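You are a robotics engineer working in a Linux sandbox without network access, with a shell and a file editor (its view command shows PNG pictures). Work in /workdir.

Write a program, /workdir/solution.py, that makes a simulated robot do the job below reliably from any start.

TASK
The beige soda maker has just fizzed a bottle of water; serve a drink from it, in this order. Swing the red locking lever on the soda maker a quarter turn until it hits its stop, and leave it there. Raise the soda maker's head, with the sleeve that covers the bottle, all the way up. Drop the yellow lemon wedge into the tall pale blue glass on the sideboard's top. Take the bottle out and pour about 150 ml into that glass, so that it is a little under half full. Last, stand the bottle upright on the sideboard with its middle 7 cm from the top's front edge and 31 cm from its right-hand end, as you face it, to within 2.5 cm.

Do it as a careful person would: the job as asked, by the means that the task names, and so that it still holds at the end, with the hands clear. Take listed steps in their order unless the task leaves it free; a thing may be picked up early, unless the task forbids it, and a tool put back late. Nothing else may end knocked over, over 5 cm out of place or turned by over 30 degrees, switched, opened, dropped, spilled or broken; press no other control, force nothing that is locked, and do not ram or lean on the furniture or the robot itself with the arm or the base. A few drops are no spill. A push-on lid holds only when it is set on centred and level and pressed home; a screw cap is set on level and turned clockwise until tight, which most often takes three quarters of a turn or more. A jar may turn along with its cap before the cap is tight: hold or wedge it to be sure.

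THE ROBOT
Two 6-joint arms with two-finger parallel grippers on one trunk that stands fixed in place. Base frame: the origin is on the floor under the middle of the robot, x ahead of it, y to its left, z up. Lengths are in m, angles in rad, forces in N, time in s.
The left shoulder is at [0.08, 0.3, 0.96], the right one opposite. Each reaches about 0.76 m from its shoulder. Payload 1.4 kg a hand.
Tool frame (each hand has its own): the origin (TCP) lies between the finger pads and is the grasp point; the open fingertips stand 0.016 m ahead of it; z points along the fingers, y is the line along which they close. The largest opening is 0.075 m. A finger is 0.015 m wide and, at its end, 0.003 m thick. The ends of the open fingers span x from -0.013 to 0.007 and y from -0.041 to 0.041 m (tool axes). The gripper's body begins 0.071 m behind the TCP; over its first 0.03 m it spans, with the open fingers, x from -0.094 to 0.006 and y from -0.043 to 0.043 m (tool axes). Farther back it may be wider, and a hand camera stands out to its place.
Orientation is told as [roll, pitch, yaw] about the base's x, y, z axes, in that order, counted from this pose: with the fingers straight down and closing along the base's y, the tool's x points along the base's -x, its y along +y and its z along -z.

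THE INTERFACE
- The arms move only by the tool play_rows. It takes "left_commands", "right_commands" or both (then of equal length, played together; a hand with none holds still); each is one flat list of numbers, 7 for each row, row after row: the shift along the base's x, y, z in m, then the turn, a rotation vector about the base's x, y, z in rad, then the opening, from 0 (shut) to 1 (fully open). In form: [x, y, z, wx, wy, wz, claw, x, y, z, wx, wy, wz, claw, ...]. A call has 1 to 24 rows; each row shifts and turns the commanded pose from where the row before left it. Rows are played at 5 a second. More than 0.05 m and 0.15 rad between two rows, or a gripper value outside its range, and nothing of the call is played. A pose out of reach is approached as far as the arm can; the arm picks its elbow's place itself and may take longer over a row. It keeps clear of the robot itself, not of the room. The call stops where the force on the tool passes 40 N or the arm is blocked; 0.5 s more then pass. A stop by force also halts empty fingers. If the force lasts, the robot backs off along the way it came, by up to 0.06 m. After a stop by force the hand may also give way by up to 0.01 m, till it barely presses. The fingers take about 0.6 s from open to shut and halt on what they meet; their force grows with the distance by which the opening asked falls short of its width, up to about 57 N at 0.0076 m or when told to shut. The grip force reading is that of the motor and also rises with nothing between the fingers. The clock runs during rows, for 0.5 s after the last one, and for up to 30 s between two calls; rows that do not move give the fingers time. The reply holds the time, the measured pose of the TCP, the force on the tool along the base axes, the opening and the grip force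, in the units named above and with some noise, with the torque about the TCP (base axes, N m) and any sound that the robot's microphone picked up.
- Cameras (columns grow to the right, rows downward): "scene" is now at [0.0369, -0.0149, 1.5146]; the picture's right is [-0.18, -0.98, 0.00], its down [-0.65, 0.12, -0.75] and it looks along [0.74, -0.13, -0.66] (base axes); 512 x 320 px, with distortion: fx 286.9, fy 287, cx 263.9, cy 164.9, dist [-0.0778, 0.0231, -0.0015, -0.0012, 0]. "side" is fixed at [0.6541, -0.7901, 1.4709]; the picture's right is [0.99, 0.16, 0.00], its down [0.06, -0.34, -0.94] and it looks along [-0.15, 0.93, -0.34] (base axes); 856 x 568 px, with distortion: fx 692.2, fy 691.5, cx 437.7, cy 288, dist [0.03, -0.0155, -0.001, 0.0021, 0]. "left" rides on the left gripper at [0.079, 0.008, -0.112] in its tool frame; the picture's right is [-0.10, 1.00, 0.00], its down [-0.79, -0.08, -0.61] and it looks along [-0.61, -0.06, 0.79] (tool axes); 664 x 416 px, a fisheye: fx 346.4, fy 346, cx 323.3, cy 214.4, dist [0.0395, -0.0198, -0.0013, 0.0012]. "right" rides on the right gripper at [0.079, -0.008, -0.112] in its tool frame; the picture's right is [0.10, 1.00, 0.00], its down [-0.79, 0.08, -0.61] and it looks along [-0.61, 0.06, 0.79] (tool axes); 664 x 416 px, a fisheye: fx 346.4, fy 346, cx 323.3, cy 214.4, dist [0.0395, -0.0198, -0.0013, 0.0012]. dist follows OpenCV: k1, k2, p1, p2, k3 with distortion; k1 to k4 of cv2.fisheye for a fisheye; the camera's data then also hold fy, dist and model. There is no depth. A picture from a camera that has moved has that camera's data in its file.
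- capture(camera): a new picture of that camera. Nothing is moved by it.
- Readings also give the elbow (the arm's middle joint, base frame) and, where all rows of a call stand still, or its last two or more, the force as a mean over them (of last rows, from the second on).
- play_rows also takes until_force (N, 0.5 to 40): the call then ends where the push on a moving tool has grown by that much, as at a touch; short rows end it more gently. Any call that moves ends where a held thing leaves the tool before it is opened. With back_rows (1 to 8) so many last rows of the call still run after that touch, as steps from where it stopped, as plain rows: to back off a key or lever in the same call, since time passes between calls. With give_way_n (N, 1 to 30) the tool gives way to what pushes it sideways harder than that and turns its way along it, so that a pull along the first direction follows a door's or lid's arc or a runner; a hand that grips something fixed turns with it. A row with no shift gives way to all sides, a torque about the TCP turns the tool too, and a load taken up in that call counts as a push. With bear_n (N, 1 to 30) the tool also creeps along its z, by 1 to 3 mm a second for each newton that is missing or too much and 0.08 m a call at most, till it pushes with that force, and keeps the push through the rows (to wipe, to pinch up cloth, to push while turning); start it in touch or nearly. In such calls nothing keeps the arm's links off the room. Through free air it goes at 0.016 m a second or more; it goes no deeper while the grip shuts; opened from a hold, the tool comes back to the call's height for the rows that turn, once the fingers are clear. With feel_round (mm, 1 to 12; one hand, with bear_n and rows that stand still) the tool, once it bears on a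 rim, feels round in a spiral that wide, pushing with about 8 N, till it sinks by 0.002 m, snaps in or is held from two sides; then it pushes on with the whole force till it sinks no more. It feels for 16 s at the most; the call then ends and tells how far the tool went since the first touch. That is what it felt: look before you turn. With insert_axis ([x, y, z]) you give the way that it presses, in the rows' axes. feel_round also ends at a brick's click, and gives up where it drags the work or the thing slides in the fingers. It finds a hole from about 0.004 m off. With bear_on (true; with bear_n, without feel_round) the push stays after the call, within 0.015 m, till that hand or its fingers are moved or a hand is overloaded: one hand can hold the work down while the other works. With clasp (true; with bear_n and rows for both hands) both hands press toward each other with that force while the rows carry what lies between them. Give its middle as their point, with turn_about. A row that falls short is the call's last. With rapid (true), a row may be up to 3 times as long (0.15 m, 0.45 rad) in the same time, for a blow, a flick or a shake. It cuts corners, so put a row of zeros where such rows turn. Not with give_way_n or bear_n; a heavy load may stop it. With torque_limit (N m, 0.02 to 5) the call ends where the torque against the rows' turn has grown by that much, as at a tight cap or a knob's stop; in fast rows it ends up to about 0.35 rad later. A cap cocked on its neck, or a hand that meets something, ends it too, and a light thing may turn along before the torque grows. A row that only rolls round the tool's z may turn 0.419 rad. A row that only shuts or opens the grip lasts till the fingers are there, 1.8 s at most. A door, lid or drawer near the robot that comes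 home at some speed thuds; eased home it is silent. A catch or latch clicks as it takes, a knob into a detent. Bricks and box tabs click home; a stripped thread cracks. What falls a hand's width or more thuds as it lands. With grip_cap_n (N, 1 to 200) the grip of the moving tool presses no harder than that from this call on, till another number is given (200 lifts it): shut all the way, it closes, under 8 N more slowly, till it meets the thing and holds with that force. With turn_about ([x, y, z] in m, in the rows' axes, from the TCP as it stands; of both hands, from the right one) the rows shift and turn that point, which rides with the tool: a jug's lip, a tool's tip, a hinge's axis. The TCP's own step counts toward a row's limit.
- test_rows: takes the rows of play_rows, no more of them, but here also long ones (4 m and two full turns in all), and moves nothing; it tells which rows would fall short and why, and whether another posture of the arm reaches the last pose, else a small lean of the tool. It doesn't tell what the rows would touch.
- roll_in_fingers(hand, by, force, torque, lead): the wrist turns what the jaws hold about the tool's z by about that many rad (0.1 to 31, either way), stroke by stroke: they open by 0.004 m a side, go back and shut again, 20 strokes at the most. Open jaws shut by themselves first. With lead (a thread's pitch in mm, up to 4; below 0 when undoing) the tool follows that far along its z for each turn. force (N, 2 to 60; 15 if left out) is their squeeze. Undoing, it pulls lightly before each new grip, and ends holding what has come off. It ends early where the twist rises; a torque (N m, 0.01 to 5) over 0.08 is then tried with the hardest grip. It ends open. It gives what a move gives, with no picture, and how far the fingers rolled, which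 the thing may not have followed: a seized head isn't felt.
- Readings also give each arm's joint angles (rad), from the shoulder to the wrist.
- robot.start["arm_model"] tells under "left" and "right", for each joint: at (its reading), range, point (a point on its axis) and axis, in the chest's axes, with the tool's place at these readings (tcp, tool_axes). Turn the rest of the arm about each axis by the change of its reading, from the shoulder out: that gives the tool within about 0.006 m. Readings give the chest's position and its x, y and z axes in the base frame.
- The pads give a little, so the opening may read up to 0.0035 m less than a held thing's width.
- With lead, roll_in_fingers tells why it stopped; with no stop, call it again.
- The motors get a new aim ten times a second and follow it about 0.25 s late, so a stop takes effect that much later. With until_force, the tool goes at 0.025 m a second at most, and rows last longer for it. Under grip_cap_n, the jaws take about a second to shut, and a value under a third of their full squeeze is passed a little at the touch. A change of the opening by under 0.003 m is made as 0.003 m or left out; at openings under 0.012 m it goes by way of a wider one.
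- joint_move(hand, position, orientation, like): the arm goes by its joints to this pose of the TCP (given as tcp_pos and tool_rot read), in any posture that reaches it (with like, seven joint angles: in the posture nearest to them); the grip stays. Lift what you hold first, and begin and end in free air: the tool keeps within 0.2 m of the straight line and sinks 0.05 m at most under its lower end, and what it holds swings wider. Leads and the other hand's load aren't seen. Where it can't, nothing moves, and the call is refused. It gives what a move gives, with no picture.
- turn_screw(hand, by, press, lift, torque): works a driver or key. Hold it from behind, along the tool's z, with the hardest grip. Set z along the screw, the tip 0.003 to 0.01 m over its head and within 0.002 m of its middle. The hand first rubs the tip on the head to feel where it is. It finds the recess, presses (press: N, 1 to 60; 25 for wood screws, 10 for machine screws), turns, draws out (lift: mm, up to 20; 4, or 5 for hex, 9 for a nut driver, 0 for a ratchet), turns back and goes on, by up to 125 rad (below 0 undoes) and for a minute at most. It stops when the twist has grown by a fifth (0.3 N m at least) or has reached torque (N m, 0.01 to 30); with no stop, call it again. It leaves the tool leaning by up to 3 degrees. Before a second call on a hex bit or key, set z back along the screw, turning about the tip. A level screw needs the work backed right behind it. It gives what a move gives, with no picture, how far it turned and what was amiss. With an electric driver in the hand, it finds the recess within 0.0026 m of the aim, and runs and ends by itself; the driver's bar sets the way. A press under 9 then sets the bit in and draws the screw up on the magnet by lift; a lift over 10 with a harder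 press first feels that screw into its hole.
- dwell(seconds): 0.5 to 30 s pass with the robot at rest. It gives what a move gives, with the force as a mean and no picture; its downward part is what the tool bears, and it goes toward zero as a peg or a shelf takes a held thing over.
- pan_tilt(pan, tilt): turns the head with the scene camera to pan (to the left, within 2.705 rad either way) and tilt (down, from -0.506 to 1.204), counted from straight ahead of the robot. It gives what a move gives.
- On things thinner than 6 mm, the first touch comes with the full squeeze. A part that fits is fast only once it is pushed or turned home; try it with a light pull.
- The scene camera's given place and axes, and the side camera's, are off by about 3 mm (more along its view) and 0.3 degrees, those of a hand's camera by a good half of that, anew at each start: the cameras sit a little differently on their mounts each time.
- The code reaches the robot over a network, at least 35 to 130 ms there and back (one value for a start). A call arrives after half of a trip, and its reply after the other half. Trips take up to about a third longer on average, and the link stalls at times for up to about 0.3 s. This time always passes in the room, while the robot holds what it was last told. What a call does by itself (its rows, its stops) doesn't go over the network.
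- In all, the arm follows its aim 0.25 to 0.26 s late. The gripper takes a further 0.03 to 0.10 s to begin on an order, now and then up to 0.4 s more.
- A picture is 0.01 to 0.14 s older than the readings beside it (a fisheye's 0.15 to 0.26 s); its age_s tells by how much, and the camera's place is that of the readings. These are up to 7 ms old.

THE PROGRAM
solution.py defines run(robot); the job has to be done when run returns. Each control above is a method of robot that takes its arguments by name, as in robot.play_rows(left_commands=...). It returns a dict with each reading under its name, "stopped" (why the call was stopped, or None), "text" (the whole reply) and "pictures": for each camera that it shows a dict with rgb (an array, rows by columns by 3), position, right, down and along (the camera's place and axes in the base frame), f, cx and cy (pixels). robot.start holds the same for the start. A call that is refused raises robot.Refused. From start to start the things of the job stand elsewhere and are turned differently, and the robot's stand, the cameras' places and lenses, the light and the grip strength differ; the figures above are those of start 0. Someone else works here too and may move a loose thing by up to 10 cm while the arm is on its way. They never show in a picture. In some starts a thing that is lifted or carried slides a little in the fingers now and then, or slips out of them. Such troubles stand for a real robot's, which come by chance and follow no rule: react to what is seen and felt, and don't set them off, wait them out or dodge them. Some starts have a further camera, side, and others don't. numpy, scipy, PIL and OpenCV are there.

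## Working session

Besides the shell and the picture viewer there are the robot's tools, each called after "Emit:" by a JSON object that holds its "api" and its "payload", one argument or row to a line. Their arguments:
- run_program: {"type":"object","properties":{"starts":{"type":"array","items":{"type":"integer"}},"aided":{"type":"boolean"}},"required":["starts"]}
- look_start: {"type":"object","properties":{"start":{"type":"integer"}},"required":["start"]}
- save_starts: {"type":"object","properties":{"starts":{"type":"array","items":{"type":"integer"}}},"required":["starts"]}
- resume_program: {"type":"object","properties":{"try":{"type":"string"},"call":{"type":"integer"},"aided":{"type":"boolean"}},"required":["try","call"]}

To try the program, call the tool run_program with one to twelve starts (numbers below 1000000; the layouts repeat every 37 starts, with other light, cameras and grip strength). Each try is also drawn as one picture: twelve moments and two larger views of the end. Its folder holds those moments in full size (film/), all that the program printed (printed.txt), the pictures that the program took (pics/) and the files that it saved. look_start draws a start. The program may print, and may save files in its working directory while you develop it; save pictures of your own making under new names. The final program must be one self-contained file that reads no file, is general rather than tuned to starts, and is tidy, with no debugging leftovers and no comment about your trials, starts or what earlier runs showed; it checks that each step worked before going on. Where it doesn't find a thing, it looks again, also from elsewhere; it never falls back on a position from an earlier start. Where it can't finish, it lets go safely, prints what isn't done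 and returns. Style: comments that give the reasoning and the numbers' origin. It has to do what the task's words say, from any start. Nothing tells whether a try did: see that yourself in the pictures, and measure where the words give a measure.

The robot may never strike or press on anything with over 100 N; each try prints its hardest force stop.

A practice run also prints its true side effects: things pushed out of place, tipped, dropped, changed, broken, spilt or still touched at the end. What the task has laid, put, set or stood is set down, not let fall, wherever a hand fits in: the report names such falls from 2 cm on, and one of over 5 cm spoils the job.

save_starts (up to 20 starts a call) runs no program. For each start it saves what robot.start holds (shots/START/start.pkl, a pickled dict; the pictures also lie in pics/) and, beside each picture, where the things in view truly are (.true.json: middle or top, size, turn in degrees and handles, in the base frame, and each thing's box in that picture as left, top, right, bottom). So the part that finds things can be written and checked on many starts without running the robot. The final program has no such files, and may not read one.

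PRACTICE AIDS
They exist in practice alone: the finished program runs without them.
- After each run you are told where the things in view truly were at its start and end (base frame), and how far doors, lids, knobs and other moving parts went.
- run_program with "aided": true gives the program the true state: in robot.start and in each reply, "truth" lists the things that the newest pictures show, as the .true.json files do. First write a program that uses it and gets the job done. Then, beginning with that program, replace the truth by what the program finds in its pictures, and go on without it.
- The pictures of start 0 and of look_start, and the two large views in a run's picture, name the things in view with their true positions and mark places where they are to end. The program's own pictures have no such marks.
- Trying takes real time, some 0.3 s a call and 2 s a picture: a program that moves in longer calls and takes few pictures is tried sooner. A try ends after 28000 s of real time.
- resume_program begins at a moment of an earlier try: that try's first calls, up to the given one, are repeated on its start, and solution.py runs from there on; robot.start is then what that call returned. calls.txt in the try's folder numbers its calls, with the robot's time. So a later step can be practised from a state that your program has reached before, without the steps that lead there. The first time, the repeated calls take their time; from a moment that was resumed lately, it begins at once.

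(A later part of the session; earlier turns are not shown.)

Emit:
{"api": "run_program", "payload": {
  "starts": [418,455,420,434,409,410,411,413,422,423,429,436],
  "aided": true
}}

```text
start 418: the program ran to its end; ended at 408 s after 284 calls; force stops 0; side effects: none; picture: runs/052_start418/film.png
truly, at the start (base frame, m): soda maker catch middle [0.742, 0.067, 1.176], turned to 0.0 degrees (shut 0.0, open 90.0); soda maker head middle [0.693, 0.12, 1.132], slid to 0.135 (shut 0.0, open 0.138); lemon wedge middle [0.481, 0.21, 0.867], turned -44.0 degrees; tall glass middle [0.648, -0.136, 0.925], turned -67.0 degrees; soda bottle middle [0.692, 0.12, 0.989], turned 180.0 degrees; linen cupboard drawer middle [0.624, 0.15, 0.733], slid to 0.0 (shut 0.0, open 0.304); filter spigot middle [0.68, 0.38, 1.044], turned to 0.0 degrees (shut 0.0, open 60.0); water filter middle [0.77, 0.38, 0.99], turned -90.0 degrees; fizz button middle [0.697, 0.12, 1.159], slid to -0.0 (shut 0.0, open 0.003); dispenser knob middle [0.606, 0.67, 1.026], turned to 0.0 degrees (shut 0.0, open 360.0)
truly, at the end (base frame, m): soda maker catch middle [0.715, 0.094, 1.176], turned to 89.9 degrees (shut 0.0, open 90.0); soda maker head middle [0.687, 0.161, 1.267], slid to 0.0001 (shut 0.0, open 0.138); lemon wedge middle [0.648, -0.145, 0.876], turned -5.0 degrees; tall glass middle [0.648, -0.136, 0.925], turned -67.0 degrees; soda bottle middle [0.526, 0.116, 0.975], turned 147.0 degrees; dispenser knob middle [0.606, 0.67, 1.026], turned to 0.0 degrees (shut 0.0, open 360.0)
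truly, parts that move: soda maker catch turns from 0 (shut) to 90 (open) degrees: 0 at the start, 0 to 90 on the way, 89.9 at the end; soda maker head slides from 0 (shut) to 138 (open) mm: 135 at the start, 0 to 135 on the way, 0.1 at the end; linen cupboard drawer slides from 0 (shut) to 304 (open) mm: 0 at the start, 0 to 0 on the way, 0 at the end; filter spigot turns from 0 (shut) to 60 (open) degrees: 0 at the start, 0 to 0 on the way, 0 at the end; fizz button slides from 0 (shut) to 3 (open) mm: -0 at the start, -0 to -0 on the way, -0 at the end; dispenser knob turns from 0 (shut) to 360 (open) degrees: 0 at the start, 0 to 0 on the way, 0 at the end
Given up, because no hand gets at the bottle.
Not done: stand the bottle in its place.
swing_lever!(the left arm is shorter than it reads) swing67<0> swing84<66> swing103<90> squee124<90> lift_151 serve_lemon!(the fingers missed the lemon wedge) serve_lemon!(the fingers missed the lemon wedge) serve257 serve289 pour_321 pour_361 put_b376 put_bottle_in_place!(the fingers missed the bottle's neck) put_bottle_in_place!(no hand gets at the bottle) put_bottle_in_place!(no hand gets at the bottle) put_bottle_in_place!(no hand gets at the bottle) | seen 144 ml, bottle 399 -> 420 w2742

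start 455: the program ran to its end; ended at 312 s after 175 calls; force stops 0; side effects: none; picture: runs/052_start455/film.png
truly, at the start (base frame, m): soda maker catch middle [0.742, 0.067, 1.176], turned to 0.0 degrees (shut 0.0, open 90.0); soda maker head middle [0.693, 0.12, 1.132], slid to 0.135 (shut 0.0, open 0.138); lemon wedge middle [0.481, 0.21, 0.867], turned -44.0 degrees; tall glass middle [0.648, -0.136, 0.925], turned -67.0 degrees; soda bottle middle [0.692, 0.12, 0.989], turned 180.0 degrees; sideboard top [0.511, 0.81, 0.86], turned -180.0 degrees; linen cupboard drawer middle [0.624, 0.15, 0.733], slid to 0.0 (shut 0.0, open 0.304); filter spigot middle [0.68, 0.38, 1.044], turned to 0.0 degrees (shut 0.0, open 60.0); water filter middle [0.77, 0.38, 0.99], turned -90.0 degrees; fizz button middle [0.697, 0.12, 1.159], slid to -0.0 (shut 0.0, open 0.003); dispenser knob middle [0.606, 0.67, 1.026], turned to 0.0 degrees (shut 0.0, open 360.0)
truly, at the end (base frame, m): soda maker catch middle [0.717, 0.094, 1.176], turned to 88.9 degrees (shut 0.0, open 90.0); soda maker head middle [0.689, 0.161, 1.267], slid to 0.0001 (shut 0.0, open 0.138); lemon wedge middle [0.653, -0.137, 0.876], turned -136.0 degrees; tall glass middle [0.648, -0.136, 0.925], turned -67.0 degrees; soda bottle middle [0.524, 0.104, 0.975], turned 148.0 degrees; sideboard top [0.511, 0.81, 0.86], turned -180.0 degrees; dispenser knob middle [0.606, 0.67, 1.026], turned to 0.0 degrees (shut 0.0, open 360.0)
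truly, parts that move: soda maker catch turns from 0 (shut) to 90 (open) degrees: 0 at the start, 0 to 88.9 on the way, 88.9 at the end; soda maker head slides from 0 (shut) to 138 (open) mm: 135 at the start, 0 to 135 on the way, 0.1 at the end; linen cupboard drawer slides from 0 (shut) to 304 (open) mm: 0 at the start, 0 to 0 on the way, 0 at the end; filter spigot turns from 0 (shut) to 60 (open) degrees: 0 at the start, 0 to 0 on the way, 0 at the end; fizz button slides from 0 (shut) to 3 (open) mm: -0 at the start, -0 to -0 on the way, -0 at the end; dispenser knob turns from 0 (shut) to 360 (open) degrees: 0 at the start, 0 to 0 on the way, 0 at the end
swing_lever!(the left arm is shorter than it reads) swing72<0> swing107<69> swing141<89> squee162<89> lift_189 serve229 pour_260 pour_297 put_b312 | seen 136 ml, bottle 392 -> 272 w1932

start 420: the program ran to its end; ended at 250 s after 155 calls; force stops 0; side effects: none; picture: runs/052_start420/film.png
truly, at the start (base frame, m): soda maker catch middle [0.756, 0.116, 1.176], turned to 0.0 degrees (shut 0.0, open 90.0); soda maker head middle [0.707, 0.169, 1.132], slid to 0.135 (shut 0.0, open 0.138); lemon wedge middle [0.532, 0.344, 0.867], turned -108.0 degrees; tall glass middle [0.536, -0.038, 0.925], turned -7.0 degrees; soda bottle middle [0.706, 0.169, 0.989], turned 180.0 degrees; sideboard top [0.561, 0.76, 0.86], turned -180.0 degrees; filter spigot middle [0.694, 0.429, 1.044], turned to 0.0 degrees (shut 0.0, open 60.0); linen cupboard drawer middle [0.674, 0.1, 0.733], slid to 0.0 (shut 0.0, open 0.304); fizz button middle [0.711, 0.169, 1.159], slid to -0.0 (shut 0.0, open 0.003); dispenser knob middle [0.656, 0.62, 1.026], turned to 0.0 degrees (shut 0.0, open 360.0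); water filter middle [0.784, 0.429, 0.99], turned -90.0 degrees
truly, at the end (base frame, m): soda maker catch middle [0.755, 0.108, 1.176], turned to 90.0 degrees (shut 0.0, open 90.0); soda maker head middle [0.708, 0.165, 1.267], slid to 0.0001 (shut 0.0, open 0.138); lemon wedge middle [0.533, -0.046, 0.876], turned 150.0 degrees; tall glass middle [0.536, -0.038, 0.925], turned -7.0 degrees; soda bottle middle [0.554, 0.074, 0.975], turned 172.0 degrees; sideboard top [0.561, 0.76, 0.86], turned -180.0 degrees; dispenser knob middle [0.656, 0.62, 1.026], turned to 0.0 degrees (shut 0.0, open 360.0)
truly, parts that move: soda maker catch turns from 0 (shut) to 90 (open) degrees: 0 at the start, 0 to 90 on the way, 90 at the end; soda maker head slides from 0 (shut) to 138 (open) mm: 135 at the start, 0 to 135 on the way, 0.1 at the end; filter spigot turns from 0 (shut) to 60 (open) degrees: 0 at the start, 0 to 0 on the way, 0 at the end; linen cupboard drawer slides from 0 (shut) to 304 (open) mm: 0 at the start, 0 to 0 on the way, 0 at the end; fizz button slides from 0 (shut) to 3 (open) mm: -0 at the start, -0 to -0 on the way, -0 at the end; dispenser knob turns from 0 (shut) to 360 (open) degrees: 0 at the start, 0 to 0 on the way, 0 at the end; ice button slides from 0 (shut) to 3 (open) mm: -0 at the start, -0 to -0 on the way, -0 at the end
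swing_lever!(the left arm is shorter than it reads) swing58<63> swing90<90> squee113<90> lift_144 serve182 pour_231 put_b250 | seen 145 ml, bottle 392 -> 244 w1133

start 434: the program ran to its end; ended at 266 s after 173 calls; force stops 0; side effects: none; picture: runs/052_start434/film.png
truly, at the start (base frame, m): soda maker catch middle [0.757, 0.117, 1.176], turned to 0.0 degrees (shut 0.0, open 90.0); soda maker head middle [0.708, 0.17, 1.132], slid to 0.135 (shut 0.0, open 0.138); lemon wedge middle [0.517, 0.205, 0.867], turned 89.0 degrees; tall glass middle [0.552, -0.04, 0.925], turned -84.0 degrees; soda bottle middle [0.707, 0.17, 0.989], turned 180.0 degrees; sideboard top [0.511, 0.86, 0.86], turned -180.0 degrees; linen cupboard drawer middle [0.624, 0.2, 0.733], slid to 0.0 (shut 0.0, open 0.304); filter spigot middle [0.695, 0.43, 1.044], turned to 0.0 degrees (shut 0.0, open 60.0); fizz button middle [0.712, 0.17, 1.159], slid to -0.0 (shut 0.0, open 0.003); water filter middle [0.785, 0.43, 0.99], turned -90.0 degrees
truly, at the end (base frame, m): soda maker catch middle [0.754, 0.107, 1.176], turned to 90.0 degrees (shut 0.0, open 90.0); soda maker head middle [0.707, 0.163, 1.267], slid to 0.0001 (shut 0.0, open 0.138); lemon wedge middle [0.55, -0.05, 0.876], turned 165.0 degrees; tall glass middle [0.552, -0.04, 0.925], turned -84.0 degrees; soda bottle middle [0.518, 0.169, 0.975], turned 179.0 degrees; sideboard top [0.511, 0.86, 0.86], turned -180.0 degrees; dispenser knob middle [0.606, 0.72, 1.026], turned to 0.0 degrees (shut 0.0, open 360.0)
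truly, parts that move: soda maker catch turns from 0 (shut) to 90 (open) degrees: 0 at the start, 0 to 90 on the way, 90 at the end; soda maker head slides from 0 (shut) to 138 (open) mm: 135 at the start, 0 to 135 on the way, 0.1 at the end; linen cupboard drawer slides from 0 (shut) to 304 (open) mm: 0 at the start, 0 to 0 on the way, 0 at the end; filter spigot turns from 0 (shut) to 60 (open) degrees: 0 at the start, 0 to 0 on the way, 0 at the end; fizz button slides from 0 (shut) to 3 (open) mm: -0 at the start, -0 to -0 on the way, -0 at the end; dispenser knob turns from 0 (shut) to 360 (open) degrees: 0 at the start, 0 to 0 on the way, 0 at the end
swing35<54> swing_lever!(the lever didn't go far enough) swing76<90> squeeze_head!(something holds the left hand back) squee128<90> lift_163 serve199 pour_246 put_b266 | seen 147 ml, bottle 399 -> 251 w1131

start 409: the program ran to its end; ended at 262 s after 181 calls; force stops 0; side effects: none; picture: runs/052_start409/film.png
truly, at the start (base frame, m): soda maker catch middle [0.706, 0.087, 1.176], turned to 0.0 degrees (shut 0.0, open 90.0); soda maker head middle [0.657, 0.14, 1.132], slid to 0.135 (shut 0.0, open 0.138); lemon wedge middle [0.528, 0.373, 0.867], turned -158.0 degrees; tall glass middle [0.543, -0.053, 0.925], turned 15.0 degrees; soda bottle middle [0.656, 0.14, 0.989], turned 180.0 degrees; filter spigot middle [0.644, 0.4, 1.044], turned to 0.0 degrees (shut 0.0, open 60.0); linen cupboard drawer middle [0.624, 0.1, 0.733], slid to 0.0 (shut 0.0, open 0.304); water filter middle [0.734, 0.4, 0.99], turned -90.0 degrees; dispenser knob middle [0.606, 0.62, 1.026], turned to 0.0 degrees (shut 0.0, open 360.0); fizz button middle [0.661, 0.14, 1.159], slid to -0.0 (shut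 0.0, open 0.003); soda maker middle [0.701, 0.14, 1.08], turned -90.0 degrees; cereal dispenser middle [0.676, 0.62, 1.035], turned -90.0 degrees; filter reservoir middle [0.756, 0.4, 1.145], turned -90.0 degrees
truly, at the end (base frame, m): soda maker catch middle [0.699, 0.08, 1.176], turned to 90.0 degrees (shut 0.0, open 90.0); soda maker head middle [0.653, 0.137, 1.267], slid to 0.0001 (shut 0.0, open 0.138); lemon wedge middle [0.539, -0.055, 0.876], turned -160.0 degrees; tall glass middle [0.543, -0.053, 0.925], turned 15.0 degrees; soda bottle middle [0.515, 0.065, 0.975], turned 170.0 degrees; sideboard top [0.511, 0.76, 0.86], turned -180.0 degrees; dispenser knob middle [0.606, 0.62, 1.026], turned to 0.0 degrees (shut 0.0, open 360.0); filter spigot middle [0.644, 0.4, 1.044], turned to 0.0 degrees (shut 0.0, open 60.0); cereal dispenser middle [0.676, 0.62, 1.035], turned -90.0 degrees
truly, parts that move: soda maker catch turns from 0 (shut) to 90 (open) degrees: 0 at the start, 0 to 90 on the way, 90 at the end; soda maker head slides from 0 (shut) to 138 (open) mm: 135 at the start, 0 to 135 on the way, 0.1 at the end; filter spigot turns from 0 (shut) to 60 (open) degrees: 0 at the start, 0 to 0 on the way, 0 at the end; linen cupboard drawer slides from 0 (shut) to 304 (open) mm: 0 at the start, 0 to 0 on the way, 0 at the end; dispenser knob turns from 0 (shut) to 360 (open) degrees: 0 at the start, 0 to 0 on the way, 0 at the end; fizz button slides from 0 (shut) to 3 (open) mm: -0 at the start, -0 to -0 on the way, -0 at the end; china cupboard drawer slides from 0 (shut) to 304 (open) mm: 0 at the start, 0 to 0 on the way, 0 at the end
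swing_lever!(the left hand can't make out the maker) swing35<71> swing_lever!(the lever didn't go far enough) swing_lever!(the lever didn't go far enough) swing107<90> squee133<90> lift_162 serve198 pour_244 put_b261 | seen 144 ml, bottle 401 -> 248 w1238

start 410: the program ran to its end; ended at 220 s after 152 calls; force stops 0; side effects: none; picture: runs/052_start410/film.png
truly, at the start (base frame, m): soda maker catch middle [0.706, 0.083, 1.176], turned to 0.0 degrees (shut 0.0, open 90.0); soda maker head middle [0.657, 0.136, 1.132], slid to 0.135 (shut 0.0, open 0.138); lemon wedge middle [0.507, 0.403, 0.867], turned 25.0 degrees; tall glass middle [0.531, -0.095, 0.925], turned -147.0 degrees; soda bottle middle [0.656, 0.136, 0.989], turned 180.0 degrees; sideboard top [0.511, 0.76, 0.86], turned -180.0 degrees; filter spigot middle [0.644, 0.396, 1.044], turned to 0.0 degrees (shut 0.0, open 60.0); linen cupboard drawer middle [0.624, 0.1, 0.733], slid to 0.0 (shut 0.0, open 0.304); water filter middle [0.734, 0.396, 0.99], turned -90.0 degrees; dispenser knob middle [0.606, 0.62, 1.026], turned to 0.0 degrees (shut 0.0, open 360.0); fizz button middle [0.661, 0.136, 1.159], slid to -0.0 (shut 0.0, open 0.003); soda maker middle [0.701, 0.136, 1.08], turned -90.0 degrees; cereal dispenser middle [0.676, 0.62, 1.035], turned -90.0 degrees; filter reservoir middle [0.756, 0.396, 1.145], turned -90.0 degrees
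truly, at the end (base frame, m): soda maker catch middle [0.699, 0.079, 1.176], turned to 87.7 degrees (shut 0.0, open 90.0); soda maker head middle [0.654, 0.137, 1.267], slid to 0.0001 (shut 0.0, open 0.138); lemon wedge middle [0.525, -0.102, 0.876], turned 131.0 degrees; tall glass middle [0.531, -0.095, 0.925], turned -147.0 degrees; soda bottle middle [0.517, 0.07, 0.975], turned 169.0 degrees; sideboard top [0.511, 0.76, 0.86], turned -180.0 degrees; dispenser knob middle [0.606, 0.62, 1.026], turned to 0.0 degrees (shut 0.0, open 360.0); filter spigot middle [0.644, 0.396, 1.044], turned to 0.0 degrees (shut 0.0, open 60.0)
truly, parts that move: soda maker catch turns from 0 (shut) to 90 (open) degrees: 0 at the start, 0 to 87.8 on the way, 87.7 at the end; soda maker head slides from 0 (shut) to 138 (open) mm: 135 at the start, 0 to 135 on the way, 0.1 at the end; filter spigot turns from 0 (shut) to 60 (open) degrees: 0 at the start, 0 to 0 on the way, 0 at the end; linen cupboard drawer slides from 0 (shut) to 304 (open) mm: 0 at the start, 0 to 0 on the way, 0 at the end; dispenser knob turns from 0 (shut) to 360 (open) degrees: 0 at the start, 0 to 0 on the way, 0 at the end; fizz button slides from 0 (shut) to 3 (open) mm: -0 at the start, -0 to -0 on the way, -0 at the end; ice button slides from 0 (shut) to 3 (open) mm: -0 at the start, -0 to -0 on the way, -0 at the end; china cupboard drawer slides from 0 (shut) to 304 (open) mm: 0 at the start, 0 to 0 on the way, 0 at the end
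swing23<77> swing44<88> squee67<88> lift_101 serve_lemon!(the lemon wedge isn't where it was seen) serve150 pour_199 put_b220 | seen 147 ml, bottle 397 -> 258 w1102

start 411: the program ran to its end; ended at 172 s after 133 calls; force stops 0; side effects: none; picture: runs/052_start411/film.png
truly, at the start (base frame, m): soda maker catch middle [0.706, -0.03, 1.176], turned to 0.0 degrees (shut 0.0, open 90.0); soda maker head middle [0.657, 0.023, 1.132], slid to 0.135 (shut 0.0, open 0.138); lemon wedge middle [0.477, 0.165, 0.867], turned -9.0 degrees; tall glass middle [0.592, -0.106, 0.925], turned -7.0 degrees; soda bottle middle [0.656, 0.023, 0.989], turned 180.0 degrees; sideboard top [0.511, 0.76, 0.86], turned -180.0 degrees; filter spigot middle [0.644, 0.283, 1.044], turned to 0.0 degrees (shut 0.0, open 60.0); linen cupboard drawer middle [0.624, 0.1, 0.733], slid to 0.0 (shut 0.0, open 0.304); water filter middle [0.734, 0.283, 0.99], turned -90.0 degrees; dispenser knob middle [0.606, 0.62, 1.026], turned to 0.0 degrees (shut 0.0, open 360.0); filter reservoir middle [0.756, 0.283, 1.145], turned -90.0 degrees; cereal dispenser middle [0.676, 0.62, 1.035], turned -90.0 degrees
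truly, at the end (base frame, m): soda maker catch middle [0.696, -0.033, 1.176], turned to 90.0 degrees (shut 0.0, open 90.0); soda maker head middle [0.653, 0.026, 1.267], slid to 0.0001 (shut 0.0, open 0.138); lemon wedge middle [0.588, -0.106, 0.876], turned -70.0 degrees; tall glass middle [0.592, -0.106, 0.925], turned -7.0 degrees; soda bottle middle [0.51, 0.073, 0.975], turned 177.0 degrees; sideboard top [0.511, 0.76, 0.86], turned -180.0 degrees; dispenser knob middle [0.606, 0.62, 1.026], turned to 0.0 degrees (shut 0.0, open 360.0); cereal dispenser middle [0.676, 0.62, 1.035], turned -90.0 degrees; filter spigot middle [0.644, 0.283, 1.044], turned to 0.0 degrees (shut 0.0, open 60.0)
truly, parts that move: soda maker catch turns from 0 (shut) to 90 (open) degrees: 0 at the start, 0 to 90 on the way, 90 at the end; soda maker head slides from 0 (shut) to 138 (open) mm: 135 at the start, 0 to 135 on the way, 0.1 at the end; filter spigot turns from 0 (shut) to 60 (open) degrees: 0 at the start, 0 to 0 on the way, 0 at the end; linen cupboard drawer slides from 0 (shut) to 304 (open) mm: 0 at the start, 0 to 0 on the way, 0 at the end; dispenser knob turns from 0 (shut) to 360 (open) degrees: 0 at the start, 0 to 0 on the way, 0 at the end; fizz button slides from 0 (shut) to 3 (open) mm: -0 at the start, -0 to -0 on the way, -0 at the end; ice button slides from 0 (shut) to 3 (open) mm: -0 at the start, -0 to -0 on the way, -0 at the end
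swing23<90> squee41<90> lift_74 serve107 pour_154 put_b172 | seen 151 ml, bottle 404 -> 244 w911

start 413: the program ran to its end; ended at 181 s after 170 calls; force stops 0; side effects: lemon wedge on the floor; lemon wedge was dropped, not set down; picture: runs/052_start413/film.png
truly, at the start (base frame, m): soda maker catch middle [0.706, 0.028, 1.176], turned to 0.0 degrees (shut 0.0, open 90.0); soda maker head middle [0.657, 0.081, 1.132], slid to 0.135 (shut 0.0, open 0.138); lemon wedge middle [0.468, 0.251, 0.867], turned 60.0 degrees; tall glass middle [0.68, -0.101, 0.925], turned 155.0 degrees; soda bottle middle [0.656, 0.081, 0.989], turned 180.0 degrees; sideboard top [0.511, 0.86, 0.86], turned -180.0 degrees; linen cupboard drawer middle [0.624, 0.2, 0.733], slid to 0.0 (shut 0.0, open 0.304); filter spigot middle [0.644, 0.341, 1.044], turned to 0.0 degrees (shut 0.0, open 60.0); water filter middle [0.734, 0.341, 0.99], turned -90.0 degrees; fizz button middle [0.661, 0.081, 1.159], slid to -0.0 (shut 0.0, open 0.003); filter reservoir middle [0.756, 0.341, 1.145], turned -90.0 degrees
truly, at the end (base frame, m): soda maker catch middle [0.699, 0.023, 1.176], turned to 90.0 degrees (shut 0.0, open 90.0); soda maker head middle [0.654, 0.082, 1.267], slid to 0.0 (shut 0.0, open 0.138); lemon wedge middle [0.388, 0.273, 0.007], turned -175.0 degrees; tall glass middle [0.68, -0.101, 0.925], turned 155.0 degrees; soda bottle middle [0.654, 0.081, 0.989], turned 180.0 degrees; sideboard top [0.511, 0.86, 0.86], turned -180.0 degrees; dispenser knob middle [0.606, 0.72, 1.026], turned to 0.0 degrees (shut 0.0, open 360.0); filter spigot middle [0.644, 0.341, 1.044], turned to 0.0 degrees (shut 0.0, open 60.0)
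truly, parts that move: soda maker catch turns from 0 (shut) to 90 (open) degrees: 0 at the start, 0 to 90 on the way, 90 at the end; soda maker head slides from 0 (shut) to 138 (open) mm: 135 at the start, 0 to 135 on the way, 0 at the end; linen cupboard drawer slides from 0 (shut) to 304 (open) mm: 0 at the start, 0 to 0 on the way, 0 at the end; filter spigot turns from 0 (shut) to 60 (open) degrees: 0 at the start, 0 to 0 on the way, 0 at the end; fizz button slides from 0 (shut) to 3 (open) mm: -0 at the start, -0 to -0 on the way, -0 at the end; dispenser knob turns from 0 (shut) to 360 (open) degrees: 0 at the start, 0 to 0 on the way, 0 at the end
Given up, because the lemon wedge isn't to be seen.
Not done: drop the lemon wedge into the glass.
Not done: pour the drink.
Not done: stand the bottle in its place.
swing25<90> squee48<90> lift_81 serve_lemon!(the right hand was stopped: stopped in row 7 (right hand): the held thing left the tool; the commanded pose is now the measured one) serve_lemon!(the lemon wedge isn't to be seen) serve_lemon!(the lemon wedge isn't to be seen) serve_lemon!(the lemon wedge isn't to be seen) serve_lemon!(the lemon wedge isn't to be seen) serve_lemon!(the lemon wedge isn't to be seen) serve_lemon!(the lemon wedge isn't to be seen) w574

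start 422: the program ran to its end; ended at 20 s after 20 calls; force stops 0; side effects: none; picture: runs/052_start422/film.png
truly, at the start (base frame, m): soda maker catch middle [0.706, 0.035, 1.176], turned to 0.0 degrees (shut 0.0, open 90.0); soda maker head middle [0.657, 0.088, 1.132], slid to 0.135 (shut 0.0, open 0.138); lemon wedge middle [0.536, 0.189, 0.867], turned 22.0 degrees; tall glass middle [0.663, -0.117, 0.925], turned -82.0 degrees; soda bottle middle [0.656, 0.088, 0.989], turned 180.0 degrees; linen cupboard drawer middle [0.624, 0.2, 0.733], slid to 0.0 (shut 0.0, open 0.304); filter spigot middle [0.644, 0.348, 1.044], turned to 0.0 degrees (shut 0.0, open 60.0); water filter middle [0.734, 0.348, 0.99], turned -90.0 degrees; fizz button middle [0.661, 0.088, 1.159], slid to -0.0 (shut 0.0, open 0.003); filter reservoir middle [0.756, 0.348, 1.145], turned -90.0 degrees
truly, at the end (base frame, m): soda maker catch middle [0.706, 0.035, 1.176], turned to 0.0 degrees (shut 0.0, open 90.0); soda maker head middle [0.657, 0.088, 1.132], slid to 0.135 (shut 0.0, open 0.138); lemon wedge middle [0.536, 0.189, 0.867], turned 22.0 degrees; tall glass middle [0.663, -0.117, 0.925], turned -82.0 degrees; soda bottle middle [0.656, 0.088, 0.989], turned 180.0 degrees; sideboard top [0.511, 0.86, 0.86], turned -180.0 degrees; dispenser knob middle [0.606, 0.72, 1.026], turned to 0.0 degrees (shut 0.0, open 360.0); filter spigot middle [0.644, 0.348, 1.044], turned to 0.0 degrees (shut 0.0, open 60.0)
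truly, parts that move: soda maker catch turns from 0 (shut) to 90 (open) degrees: 0 at the start, 0 to 0 on the way, 0 at the end; soda maker head slides from 0 (shut) to 138 (open) mm: 135 at the start, 135 to 135 on the way, 135 at the end; linen cupboard drawer slides from 0 (shut) to 304 (open) mm: 0 at the start, 0 to 0 on the way, 0 at the end; filter spigot turns from 0 (shut) to 60 (open) degrees: 0 at the start, 0 to 0 on the way, 0 at the end; fizz button slides from 0 (shut) to 3 (open) mm: -0 at the start, -0 to -0 on the way, -0 at the end; dispenser knob turns from 0 (shut) to 360 (open) degrees: 0 at the start, 0 to 0 on the way, 0 at the end
Given up, because the glass isn't to be seen.
Not done: swing the lever to its stop.
Not done: loosen the maker's head.
Not done: raise the maker's head.
Not done: leave the lever at its stop.
Not done: drop the lemon wedge into the glass.
Not done: pour the drink.
Not done: stand the bottle in its place.
 w65

start 423: the program ran to its end; ended at 197 s after 147 calls; force stops 0; side effects: none; picture: runs/052_start423/film.png
truly, at the start (base frame, m): soda maker catch middle [0.706, -0.023, 1.176], turned to 0.0 degrees (shut 0.0, open 90.0); soda maker head middle [0.657, 0.03, 1.132], slid to 0.135 (shut 0.0, open 0.138); lemon wedge middle [0.533, 0.221, 0.867], turned -48.0 degrees; tall glass middle [0.632, -0.168, 0.925], turned -42.0 degrees; soda bottle middle [0.656, 0.03, 0.989], turned 180.0 degrees; sideboard top [0.511, 0.76, 0.86], turned -180.0 degrees; filter spigot middle [0.644, 0.29, 1.044], turned to 0.0 degrees (shut 0.0, open 60.0); linen cupboard drawer middle [0.624, 0.1, 0.733], slid to 0.0 (shut 0.0, open 0.304); water filter middle [0.734, 0.29, 0.99], turned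 -90.0 degrees; dispenser knob middle [0.606, 0.62, 1.026], turned to 0.0 degrees (shut 0.0, open 360.0); filter reservoir middle [0.756, 0.29, 1.145], turned -90.0 degrees; cereal dispenser middle [0.676, 0.62, 1.035], turned -90.0 degrees
truly, at the end (base frame, m): soda maker catch middle [0.695, -0.026, 1.176], turned to 90.0 degrees (shut 0.0, open 90.0); soda maker head middle [0.652, 0.033, 1.267], slid to 0.0001 (shut 0.0, open 0.138); lemon wedge middle [0.642, -0.159, 0.882], turned -4.0 degrees; tall glass middle [0.632, -0.168, 0.925], turned -43.0 degrees; soda bottle middle [0.512, 0.065, 0.975], turned -173.0 degrees; sideboard top [0.511, 0.76, 0.86], turned -180.0 degrees; dispenser knob middle [0.606, 0.62, 1.026], turned to 0.0 degrees (shut 0.0, open 360.0); cereal dispenser middle [0.676, 0.62, 1.035], turned -90.0 degrees; filter spigot middle [0.644, 0.29, 1.044], turned to 0.0 degrees (shut 0.0, open 60.0)
truly, parts that move: soda maker catch turns from 0 (shut) to 90 (open) degrees: 0 at the start, 0 to 90 on the way, 90 at the end; soda maker head slides from 0 (shut) to 138 (open) mm: 135 at the start, 0 to 135 on the way, 0.1 at the end; filter spigot turns from 0 (shut) to 60 (open) degrees: 0 at the start, 0 to 0 on the way, 0 at the end; linen cupboard drawer slides from 0 (shut) to 304 (open) mm: 0 at the start, 0 to 0 on the way, 0 at the end; dispenser knob turns from 0 (shut) to 360 (open) degrees: 0 at the start, 0 to 0 on the way, 0 at the end; fizz button slides from 0 (shut) to 3 (open) mm: -0 at the start, -0 to -0 on the way, -0 at the end; ice button slides from 0 (shut) to 3 (open) mm: -0 at the start, -0 to -0 on the way, -0 at the end
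swing23<90> squee44<90> lift_77 serve_lemon!(the lemon wedge isn't where it was seen) serve127 pour_176 put_b197 | seen 145 ml, bottle 399 -> 256 w974

start 429: the program ran to its end; ended at 219 s after 167 calls; force stops 0; side effects: none; picture: runs/052_start429/film.png
truly, at the start (base frame, m): soda maker catch middle [0.706, -0.044, 1.176], turned to 0.0 degrees (shut 0.0, open 90.0); soda maker head middle [0.657, 0.009, 1.132], slid to 0.135 (shut 0.0, open 0.138); lemon wedge middle [0.56, 0.261, 0.867], turned 8.0 degrees; tall glass middle [0.51, -0.092, 0.925], turned -38.0 degrees; soda bottle middle [0.656, 0.009, 0.989], turned 180.0 degrees; sideboard top [0.511, 0.76, 0.86], turned -180.0 degrees; filter spigot middle [0.644, 0.269, 1.044], turned to 0.0 degrees (shut 0.0, open 60.0); linen cupboard drawer middle [0.624, 0.1, 0.733], slid to 0.0 (shut 0.0, open 0.304); water filter middle [0.734, 0.269, 0.99], turned -90.0 degrees; dispenser knob middle [0.606, 0.62, 1.026], turned to 0.0 degrees (shut 0.0, open 360.0); filter reservoir middle [0.756, 0.269, 1.145], turned -90.0 degrees; cereal dispenser middle [0.676, 0.62, 1.035], turned -90.0 degrees
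truly, at the end (base frame, m): soda maker catch middle [0.696, -0.047, 1.176], turned to 90.0 degrees (shut 0.0, open 90.0); soda maker head middle [0.652, 0.012, 1.267], slid to 0.0001 (shut 0.0, open 0.138); lemon wedge middle [0.514, -0.095, 0.876], turned -47.0 degrees; tall glass middle [0.51, -0.092, 0.925], turned -38.0 degrees; soda bottle middle [0.52, 0.074, 0.975], turned 174.0 degrees; sideboard top [0.511, 0.76, 0.86], turned -180.0 degrees; dispenser knob middle [0.606, 0.62, 1.026], turned to 0.0 degrees (shut 0.0, open 360.0); cereal dispenser middle [0.676, 0.62, 1.035], turned -90.0 degrees; filter spigot middle [0.644, 0.269, 1.044], turned to 0.0 degrees (shut 0.0, open 60.0)
truly, parts that move: soda maker catch turns from 0 (shut) to 90 (open) degrees: 0 at the start, 0 to 90 on the way, 90 at the end; soda maker head slides from 0 (shut) to 138 (open) mm: 135 at the start, 0 to 135 on the way, 0.1 at the end; filter spigot turns from 0 (shut) to 60 (open) degrees: 0 at the start, 0 to 0 on the way, 0 at the end; linen cupboard drawer slides from 0 (shut) to 304 (open) mm: 0 at the start, 0 to 0 on the way, 0 at the end; dispenser knob turns from 0 (shut) to 360 (open) degrees: 0 at the start, 0 to 0 on the way, 0 at the end; ice button slides from 0 (shut) to 3 (open) mm: -0 at the start, -0 to -0 on the way, -0 at the end; fizz button slides from 0 (shut) to 3 (open) mm: -0 at the start, -0 to -0 on the way, -0 at the end; china cupboard drawer slides from 0 (shut) to 304 (open) mm: 0 at the start, 0 to 0 on the way, 0 at the end
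swing25<90> squee46<90> lift_79 serve_lemon!(the left hand was stopped: stopped in row 6 (left hand): the held thing left the tool; the commanded pose is now the measured one) serve_lemon!(the lemon wedge isn't where it was seen) serve155 pour_200 put_b218 | seen 142 ml, bottle 397 -> 251 w1063

start 436: the program ran to its end; ended at 171 s after 120 calls; force stops 0; side effects: none; picture: runs/052_start436/film.png
truly, at the start (base frame, m): soda maker catch middle [0.706, 0.032, 1.176], turned to 0.0 degrees (shut 0.0, open 90.0); soda maker head middle [0.657, 0.085, 1.132], slid to 0.135 (shut 0.0, open 0.138); lemon wedge middle [0.512, 0.323, 0.867], turned -36.0 degrees; tall glass middle [0.576, -0.115, 0.925], turned 34.0 degrees; soda bottle middle [0.656, 0.085, 0.989], turned 180.0 degrees; sideboard top [0.511, 0.71, 0.86], turned -180.0 degrees; filter spigot middle [0.644, 0.345, 1.044], turned to 0.0 degrees (shut 0.0, open 60.0); linen cupboard drawer middle [0.624, 0.05, 0.733], slid to 0.0 (shut 0.0, open 0.304); dispenser knob middle [0.606, 0.57, 1.026], turned to 0.0 degrees (shut 0.0, open 360.0); water filter middle [0.734, 0.345, 0.99], turned -90.0 degrees; cereal dispenser middle [0.676, 0.57, 1.035], turned -90.0 degrees; fizz button middle [0.661, 0.085, 1.159], slid to -0.0 (shut 0.0, open 0.003); filter reservoir middle [0.756, 0.345, 1.145], turned -90.0 degrees
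truly, at the end (base frame, m): soda maker catch middle [0.697, 0.027, 1.176], turned to 90.0 degrees (shut 0.0, open 90.0); soda maker head middle [0.653, 0.086, 1.267], slid to 0.0001 (shut 0.0, open 0.138); lemon wedge middle [0.577, -0.111, 0.876], turned -69.0 degrees; tall glass middle [0.576, -0.115, 0.925], turned 34.0 degrees; soda bottle middle [0.522, 0.017, 0.975], turned 170.0 degrees; sideboard top [0.511, 0.71, 0.86], turned -180.0 degrees; dispenser knob middle [0.606, 0.57, 1.026], turned to 0.0 degrees (shut 0.0, open 360.0); cereal dispenser middle [0.676, 0.57, 1.035], turned -90.0 degrees; filter spigot middle [0.644, 0.345, 1.044], turned to 0.0 degrees (shut 0.0, open 60.0)
truly, parts that move: soda maker catch turns from 0 (shut) to 90 (open) degrees: 0 at the start, 0 to 90 on the way, 90 at the end; soda maker head slides from 0 (shut) to 138 (open) mm: 135 at the start, 0 to 135 on the way, 0.1 at the end; filter spigot turns from 0 (shut) to 60 (open) degrees: 0 at the start, 0 to 0 on the way, 0 at the end; linen cupboard drawer slides from 0 (shut) to 304 (open) mm: 0 at the start, 0 to 0 on the way, 0 at the end; dispenser knob turns from 0 (shut) to 360 (open) degrees: 0 at the start, 0 to 0 on the way, 0 at the end; fizz button slides from 0 (shut) to 3 (open) mm: -0 at the start, -0 to -0 on the way, -0 at the end; ice button slides from 0 (shut) to 3 (open) mm: -0 at the start, -0 to -0 on the way, -0 at the end; china cupboard drawer slides from 0 (shut) to 304 (open) mm: 0 at the start, 0 to 0 on the way, 0 at the end
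swing24<90> squee44<90> lift_75 serve114 pour_158 put_b171 | seen 154 ml, bottle 394 -> 237 w933
```

```bash
cd /workdir && cat src/70_lemon.py src/90_run.py
```

```text
# ---------------------------------------------------------------- the lemon wedge

WEDGE_WIDTH = 0.014
PINCH = np.array([0.0, 0.0, 0.011])  # where the wedge's middle is held, in the tool frame
GENTLE = 5                           # N: soft food keeps a dent from 7 N on


def wedge_balls(way):
    """The held wedge, lying along that direction of the tool frame."""
    return np.array([[*(PINCH + t * way), WEDGE_WIDTH / 2 + 0.001] for t in (-0.016, 0, 0.016)])


def pinching(spot, R):
    """The pose at which the fingers touch the top on either side of a wedge on that spot."""
    return (spot - R @ PINCH) * [1, 1, 0] + (TOP - lowest_tip(R, WEDGE_WIDTH) @ R[2]) * UP, R


def pick_plans(arm, lemon):
    """The fingers close level and across the wedge, as its ends are pointed. If it lies askew, they turn it."""
    plans, lengthwise = [], heading(lemon.yaw)
    for off, pitch, roll in itertools.product(deg(np.arange(-50, 51, 10)), deg([-85, -70, -55, -42, -30]),
                                              deg(np.arange(-90, 91, 15))):
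        R = aim(bearing(arm.side, lemon.origin) + off, pitch, roll)
        slope, askew = np.arcsin(abs(R[2, 1])), np.arcsin(min(abs(level(R[:, 1]) @ lengthwise), 1))
        if slope < deg(22) and askew < deg(38):
            cost = 4 * slope ** 2 + 2 * askew ** 2 + 0.1 * abs(off) + 0.15 * abs(pitch + deg(55)) + 0.05 * abs(roll)
            pose = pinching(lemon.origin, R)
            plans.append(Plan(arm, 0.05 + 0.03 * np.sin(askew), [pose, over(pose)], cost,
                              way=unit(lengthwise @ R * [1, 0, 1])))
    return plans


def plan_drop(work, arm, wedge):
    """The wedge hangs over the glass's middle, as upright as may be, with it and the fingers just above the rim."""
    plans = []
    for off, pitch in itertools.product(deg(np.arange(-30, 31, 10)), deg(np.arange(-70, -9, 10))):
        R = aim(bearing(arm.side, work.glass) + off, pitch)
        lowest = min((wedge[:, :3] @ R[2] - wedge[:, 3]).min(), (finger_points(0.04, 1) @ R[2]).min())
        p = work.glass - R @ PINCH * [1, 1, 0] + (RIM + 0.01 - lowest) * UP
        lying = np.linalg.norm((R @ (wedge[-1, :3] - wedge[0, :3]))[:2])
        plans.append(Plan(arm, 0.04, [(p, R)], 0.2 * abs(off) + 6 * lying + 0.3 * abs(pitch + deg(30))))
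    blocks = work.blocks()
    return work.choose(plans, lambda plan: plan.gaps(blocks, [plan.poses[0], backed(plan.poses[0], 0.05)]).min())


def plan_pick(work, lemon):
    """A hand that also reaches the glass comes first, since another has to pass the wedge on."""
    plans = []
    for arm in work.arms:
        drop = plan_drop(work, arm, wedge_balls(np.array([0.7, 0, 0.7])))
        for plan in pick_plans(arm, lemon):
            plan.cost += drop.cost if drop else 2.5
            plans.append(plan)
    return work.choose(plans, lambda plan: room_on_top(work, plan), wanted=0.01)


def plan_pull(work, lemon):
    """Where no hand can pinch the wedge, a fingertip draws it in by its nearer end, which also turns it.

    Far off, only the lower finger of a flat hand gets there. It bears on the wedge, which follows by friction."""
    plans, blocks = [], work.blocks("top")
    for arm, off, far in itertools.product(work.arms, deg(np.arange(-30, 31, 10)), (0.05, 0.075, 0.1, 0.125)):
        ahead, lengthwise = heading(bearing(arm.side, lemon.origin) + off), heading(lemon.yaw)
        spot = lemon.origin - 0.017 * np.copysign(1, lengthwise @ ahead) * lengthwise + 0.019 * ahead + TOP * UP
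        end = lemon.origin - (far - 0.012) * ahead + LEMON_Z * UP
        if work.top.local(end)[0] < 0.035 or distance_to(blocks, end) < 0.02:
            continue
        left = max(np.linalg.norm((end - mount(arm.side))[:2]) - 0.6, 0)  # from 0.6 m on, few pinches are in reach
        for pitch, roll, gap in itertools.product(deg([-55, -42, -32, -26]), deg([-90, -60, 0, 60, 90]), (0, FULL_GAP)):
            R = aim(azimuth(ahead), pitch, roll)
            tip, cost = lowest_tip(R, gap), 0.3 * abs(off) + 2 * far + 8 * left + 0.5 * pitch + 0.1 * abs(roll) + gap
            start, stop = [(spot - by * ahead - R @ tip, R) for by in (0, far)]
            plans.append(Plan(arm, gap, [start, stop, over(start), over(stop)], cost, tip=tip))
    return work.choose(plans, lambda plan: room_on_top(work, plan), wanted=0.01)


def lemon_on_top(work, view):
    def may_lie_at(spot):
        # Seen through the glass, a wedge in it seems to lie behind it.
        return work.is_free(spot[None])[0] and not view.cover(work.glass + GLASS["clear glass"], 2)[
            tuple(np.clip(view.pixel(spot), 0, [view.width - 1, view.height - 1]).astype(int)[::-1])]

    return find_lemon(view, may_lie_at)


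def sight_lemon(arm, spot, leeway):
    """The wedge's place as this hand sees it. Looking at a slant, it tells its bearing better than its distance."""
    view = arm.look()
    seen = find_lemon(view, lambda there: np.linalg.norm((there - spot)[:2]) < 0.15)
    if seen:
        ahead, steep = level(spot - view.eye), -unit(spot + LEMON_Z * UP - view.eye)[2]
        shift = seen.origin - spot
        shift -= (1 - steep) * (shift @ ahead) * ahead
        if np.linalg.norm(shift) < leeway:
            return spot + shift
    raise Trouble("the lemon wedge isn't where it was seen")


def reach_down(work, plan, lemon):
    """Set the fingertips on the top at the plan's first pose, as put right by two looks at the wedge."""
    arm, (p, R) = plan.arm, plan.poses[0]
    hover(work, plan)
    spot = sight_lemon(arm, lemon.origin, 0.03)
    arm.follow([(p + spot - lemon.origin + 0.03 * UP, R)], 0.08)
    arm.trim(0.002)
    return touch_down(arm, (p + sight_lemon(arm, spot, 0.015) - lemon.origin, R))


def pull_lemon(work, plan, lemon):
    arm, (p, R) = plan.arm, reach_down(work, plan, lemon)
    end, arm.push_at = p + plan.poses[1][0] - plan.poses[0][0], plan.tip
    arm.play(arm.rows_through([(p, R)], 0.05, -1.5 * UP) + arm.rows_through([(end, R)], 0.04) + [STILL]
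             + arm.rows_through([(end + 0.03 * UP, R), over((end, R))], 0.08, 0 * UP))
    work.park(arm)


def pick_lemon(work, plan, lemon):
    work.pick, arm, (p, R) = plan, plan.arm, reach_down(work, plan, lemon)
    # On a slope, the lower finger rises as it closes. The hand follows only while it leans on the top.
    sink = (plan.gap - WEDGE_WIDTH) / 2 * abs(R[2, 1])
    if arm.meant()[0][2] > p[2] - sink - 0.004:
        arm.follow([(p - (sink + 0.005) * UP, R)], 0.05)
    arm.set_gap(0, grip_cap_n=GENTLE)
    arm.play([STILL] * 2)
    if 0.007 < arm.gap() < WEDGE_WIDTH + 0.009:
        arm.holds, arm.load = "wedge", wedge_balls(plan.way)
    else:
        arm.let_go(plan.gap)
    arm.follow([(p + 0.03 * UP, R), over((p, R))], 0.08, rest=1)
    if not arm.holds or arm.has_lost_it():
        raise Trouble("the fingers missed the lemon wedge")


def plan_handover(work, arm):
    """A place to lay the wedge where the other hand gets it, pointing the way that hand comes."""
    pick, other, plans = work.pick, work.other(arm), []
    for a, b, turned in itertools.product((0.04, 0.08, 0.12), np.arange(0.1, 0.7, 0.04), deg(np.arange(-90, 91, 15))):
        spot, R = work.top.place([a, b, 0]), about(2, turned) @ pick.poses[0][1]
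        toward = bearing(other.side, spot)
        spare = other.spare([pinching(spot, aim(toward, deg(-50)))])[0]
        cost = np.exp(-max(spare, 0) / 0.03) + np.sin(azimuth(R @ pick.way) - toward) ** 2 + 0.1 * abs(turned)
        if spare > 0.01 and distance_to(work.blocks("top"), spot + LEMON_Z * UP) > 0.06:
            plans.append(Plan(arm, pick.gap, [pinching(spot, R), over(pinching(spot, R))], cost))
    return work.choose(plans, lambda plan: room_on_top(work, plan), wanted=0.01)


def lay_lemon_down(work, plan):
    arm, (p, R) = plan.arm, plan.poses[0]
    work.plan = plan
    work.travel(arm, over((p, R)))
    arm.follow([(p + 0.025 * UP, R)], 0.08)
    arm.trim(0.002)
    p, R = touch_down(arm, (p, R))
    arm.follow([(p, R)], 0.05)
    arm.let_go(plan.gap)
    arm.follow([(p + 0.03 * UP, R), over((p, R))], 0.08)
    work.park(arm)


def drop_lemon(work, plan):
    """Correct the hand by the glass from a little short of it, then open the fingers over it."""
    arm, (p, R) = plan.arm, plan.poses[0]
    work.plan, ahead = plan, level(R[:, 2])
    looks = [Plan(arm, 0.02, [(work.glass - back * ahead + (RIM + up) * UP, aim(azimuth(ahead), deg(pitch)))],
                  abs(up - 0.05) + abs(back - 0.09) + 0.005 * abs(pitch + 35))
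             for back in (0.09, 0.12, 0.15) for up in (0.05, 0.07, 0.09) for pitch in (-45, -35, -25)]
    blocks = work.blocks()
    look = best_plan(looks, lambda look: look.gaps(blocks).min() - 0.025, 0.01)
    if not look:
        raise Trouble("the hand can't look at the glass")
    work.travel(arm, look.poses[0])
    with arm.on_trial():
        work.fix_by_glass(arm, FAR_OFF)
        arm.follow([(p + 0.015 * UP - 0.04 * ahead, R)], 0.1, rest=1)
        work.fix_by_glass(arm, NEARLY_RIGHT)
    arm.follow([(p + 0.01 * UP, R)], 0.05)
    arm.trim(0.003)
    arm.follow([(p, R)], 0.05, rest=1)
    if arm.has_lost_it():
        raise Trouble("the lemon wedge slipped out")
    arm.let_go(arm.gap() + 0.025)
    arm.follow([(p + 0.03 * UP - 0.08 * ahead, R)], 0.1)
    work.park(arm)


def serve_lemon(work):
    if not work.holder("wedge"):
        lemon = work.look_for("the lemon wedge", lambda view: lemon_on_top(work, view))
        if plan := plan_pick(work, lemon):
            pick_lemon(work, plan, lemon)
        elif plan := plan_pull(work, lemon):
            return pull_lemon(work, plan, lemon)
        else:
            raise Trouble("no hand gets at the lemon wedge")
    arm = work.holder("wedge")
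    plan = plan_drop(work, arm, arm.load)
    if not plan:
        plan = plan_handover(work, arm)
        if not plan:
            raise Trouble("the lemon wedge can't be brought to the glass")
        return lay_lemon_down(work, plan)
    drop_lemon(work, plan)
    empty = work.glass_floor
    work.locate_glass()
    if np.subtract(*np.percentile(work.glass_floor - empty, [85, 15])) < 0.1:
        try:
            work.look_for("the lemon wedge", lambda view: lemon_on_top(work, view))
        except Trouble:
            print("The lemon wedge was let go over the glass, but is to be seen neither in it nor beside it.")
        else:
            raise Trouble("the lemon wedge fell beside the glass")
    work.lemon_served = True


# ---------------------------------------------------------------- the job

Step = collections.namedtuple("Step", "name is_done attempt goes vital", defaults=[True])
STEPS = [Step("swing the lever to its stop", lambda work: work.maker.lever == QUARTER or work.maker.lift >= LOOSE,
              swing_lever, 10),
         Step("loosen the maker's head", lambda work: work.maker.lift >= LOOSE, squeeze_head, 7),
         Step("raise the maker's head", lambda work: work.maker.lift == HEAD_TRAVEL, lift_head, 4),
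         Step("leave the lever at its stop", lambda work: work.maker.lever == QUARTER, swing_lever, 2, vital=False),
         Step("drop the lemon wedge into the glass", lambda work: work.lemon_served, serve_lemon, 7),
         Step("pour the drink", is_poured, pour_drink, 8),
         Step("stand the bottle in its place", is_in_place, put_bottle_in_place, 5)]


def steps_left(work):
    return [step for step in STEPS if work.maker is None or not step.is_done(work)]


def work_through(work):
    """Always go at the first step that isn't done. Only one that the others don't depend on may be given up."""
    goes, reason = collections.Counter(), "it didn't work"
    while steps := [step for step in steps_left(work) if step.vital or goes[step] < step.goes]:
        step, work.plan = steps[0], None
        if goes[step] == step.goes:
            raise Trouble(reason)
        goes[step] += 1
        try:
            step.attempt(work)
            work.failed = []
        except Hopeless:
            raise
        except Trouble as trouble:
            reason = str(trouble)
            work.failed += [work.plan] if work.plan else []
            with contextlib.suppress(Trouble):  # the next go, with what is known so far, may still work
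                work.back_off()
                work.look_round()
            if work.bottle is not None and not work.bottle_is_inside():
                work.locate_bottle()  # if it stands nowhere, it is no use going on


def clear_hands(work):
    """Set down what a hand still holds, and take both hands away."""
    work.failed = []
    with contextlib.suppress(Trouble):
        if work.holder("wedge"):
            lay_lemon_down(work, work.pick)
        if arm := work.holder("bottle"):
            plan = plan_stand(work, arm, work.top.place(GOAL)) or plan_stand_aside(work, arm, for_other=False)
            if plan:
                stand_bottle(work, plan)
    with contextlib.suppress(Trouble):
        work.park(*work.arms)


def run(robot):
    work = Workplace(robot)
    try:
        work.survey()
        work_through(work)
    except Trouble as trouble:
        print(f"Given up, because {trouble}.")
    clear_hands(work)
    for step in steps_left(work):
        print(f"Not done: {step.name}.")
```

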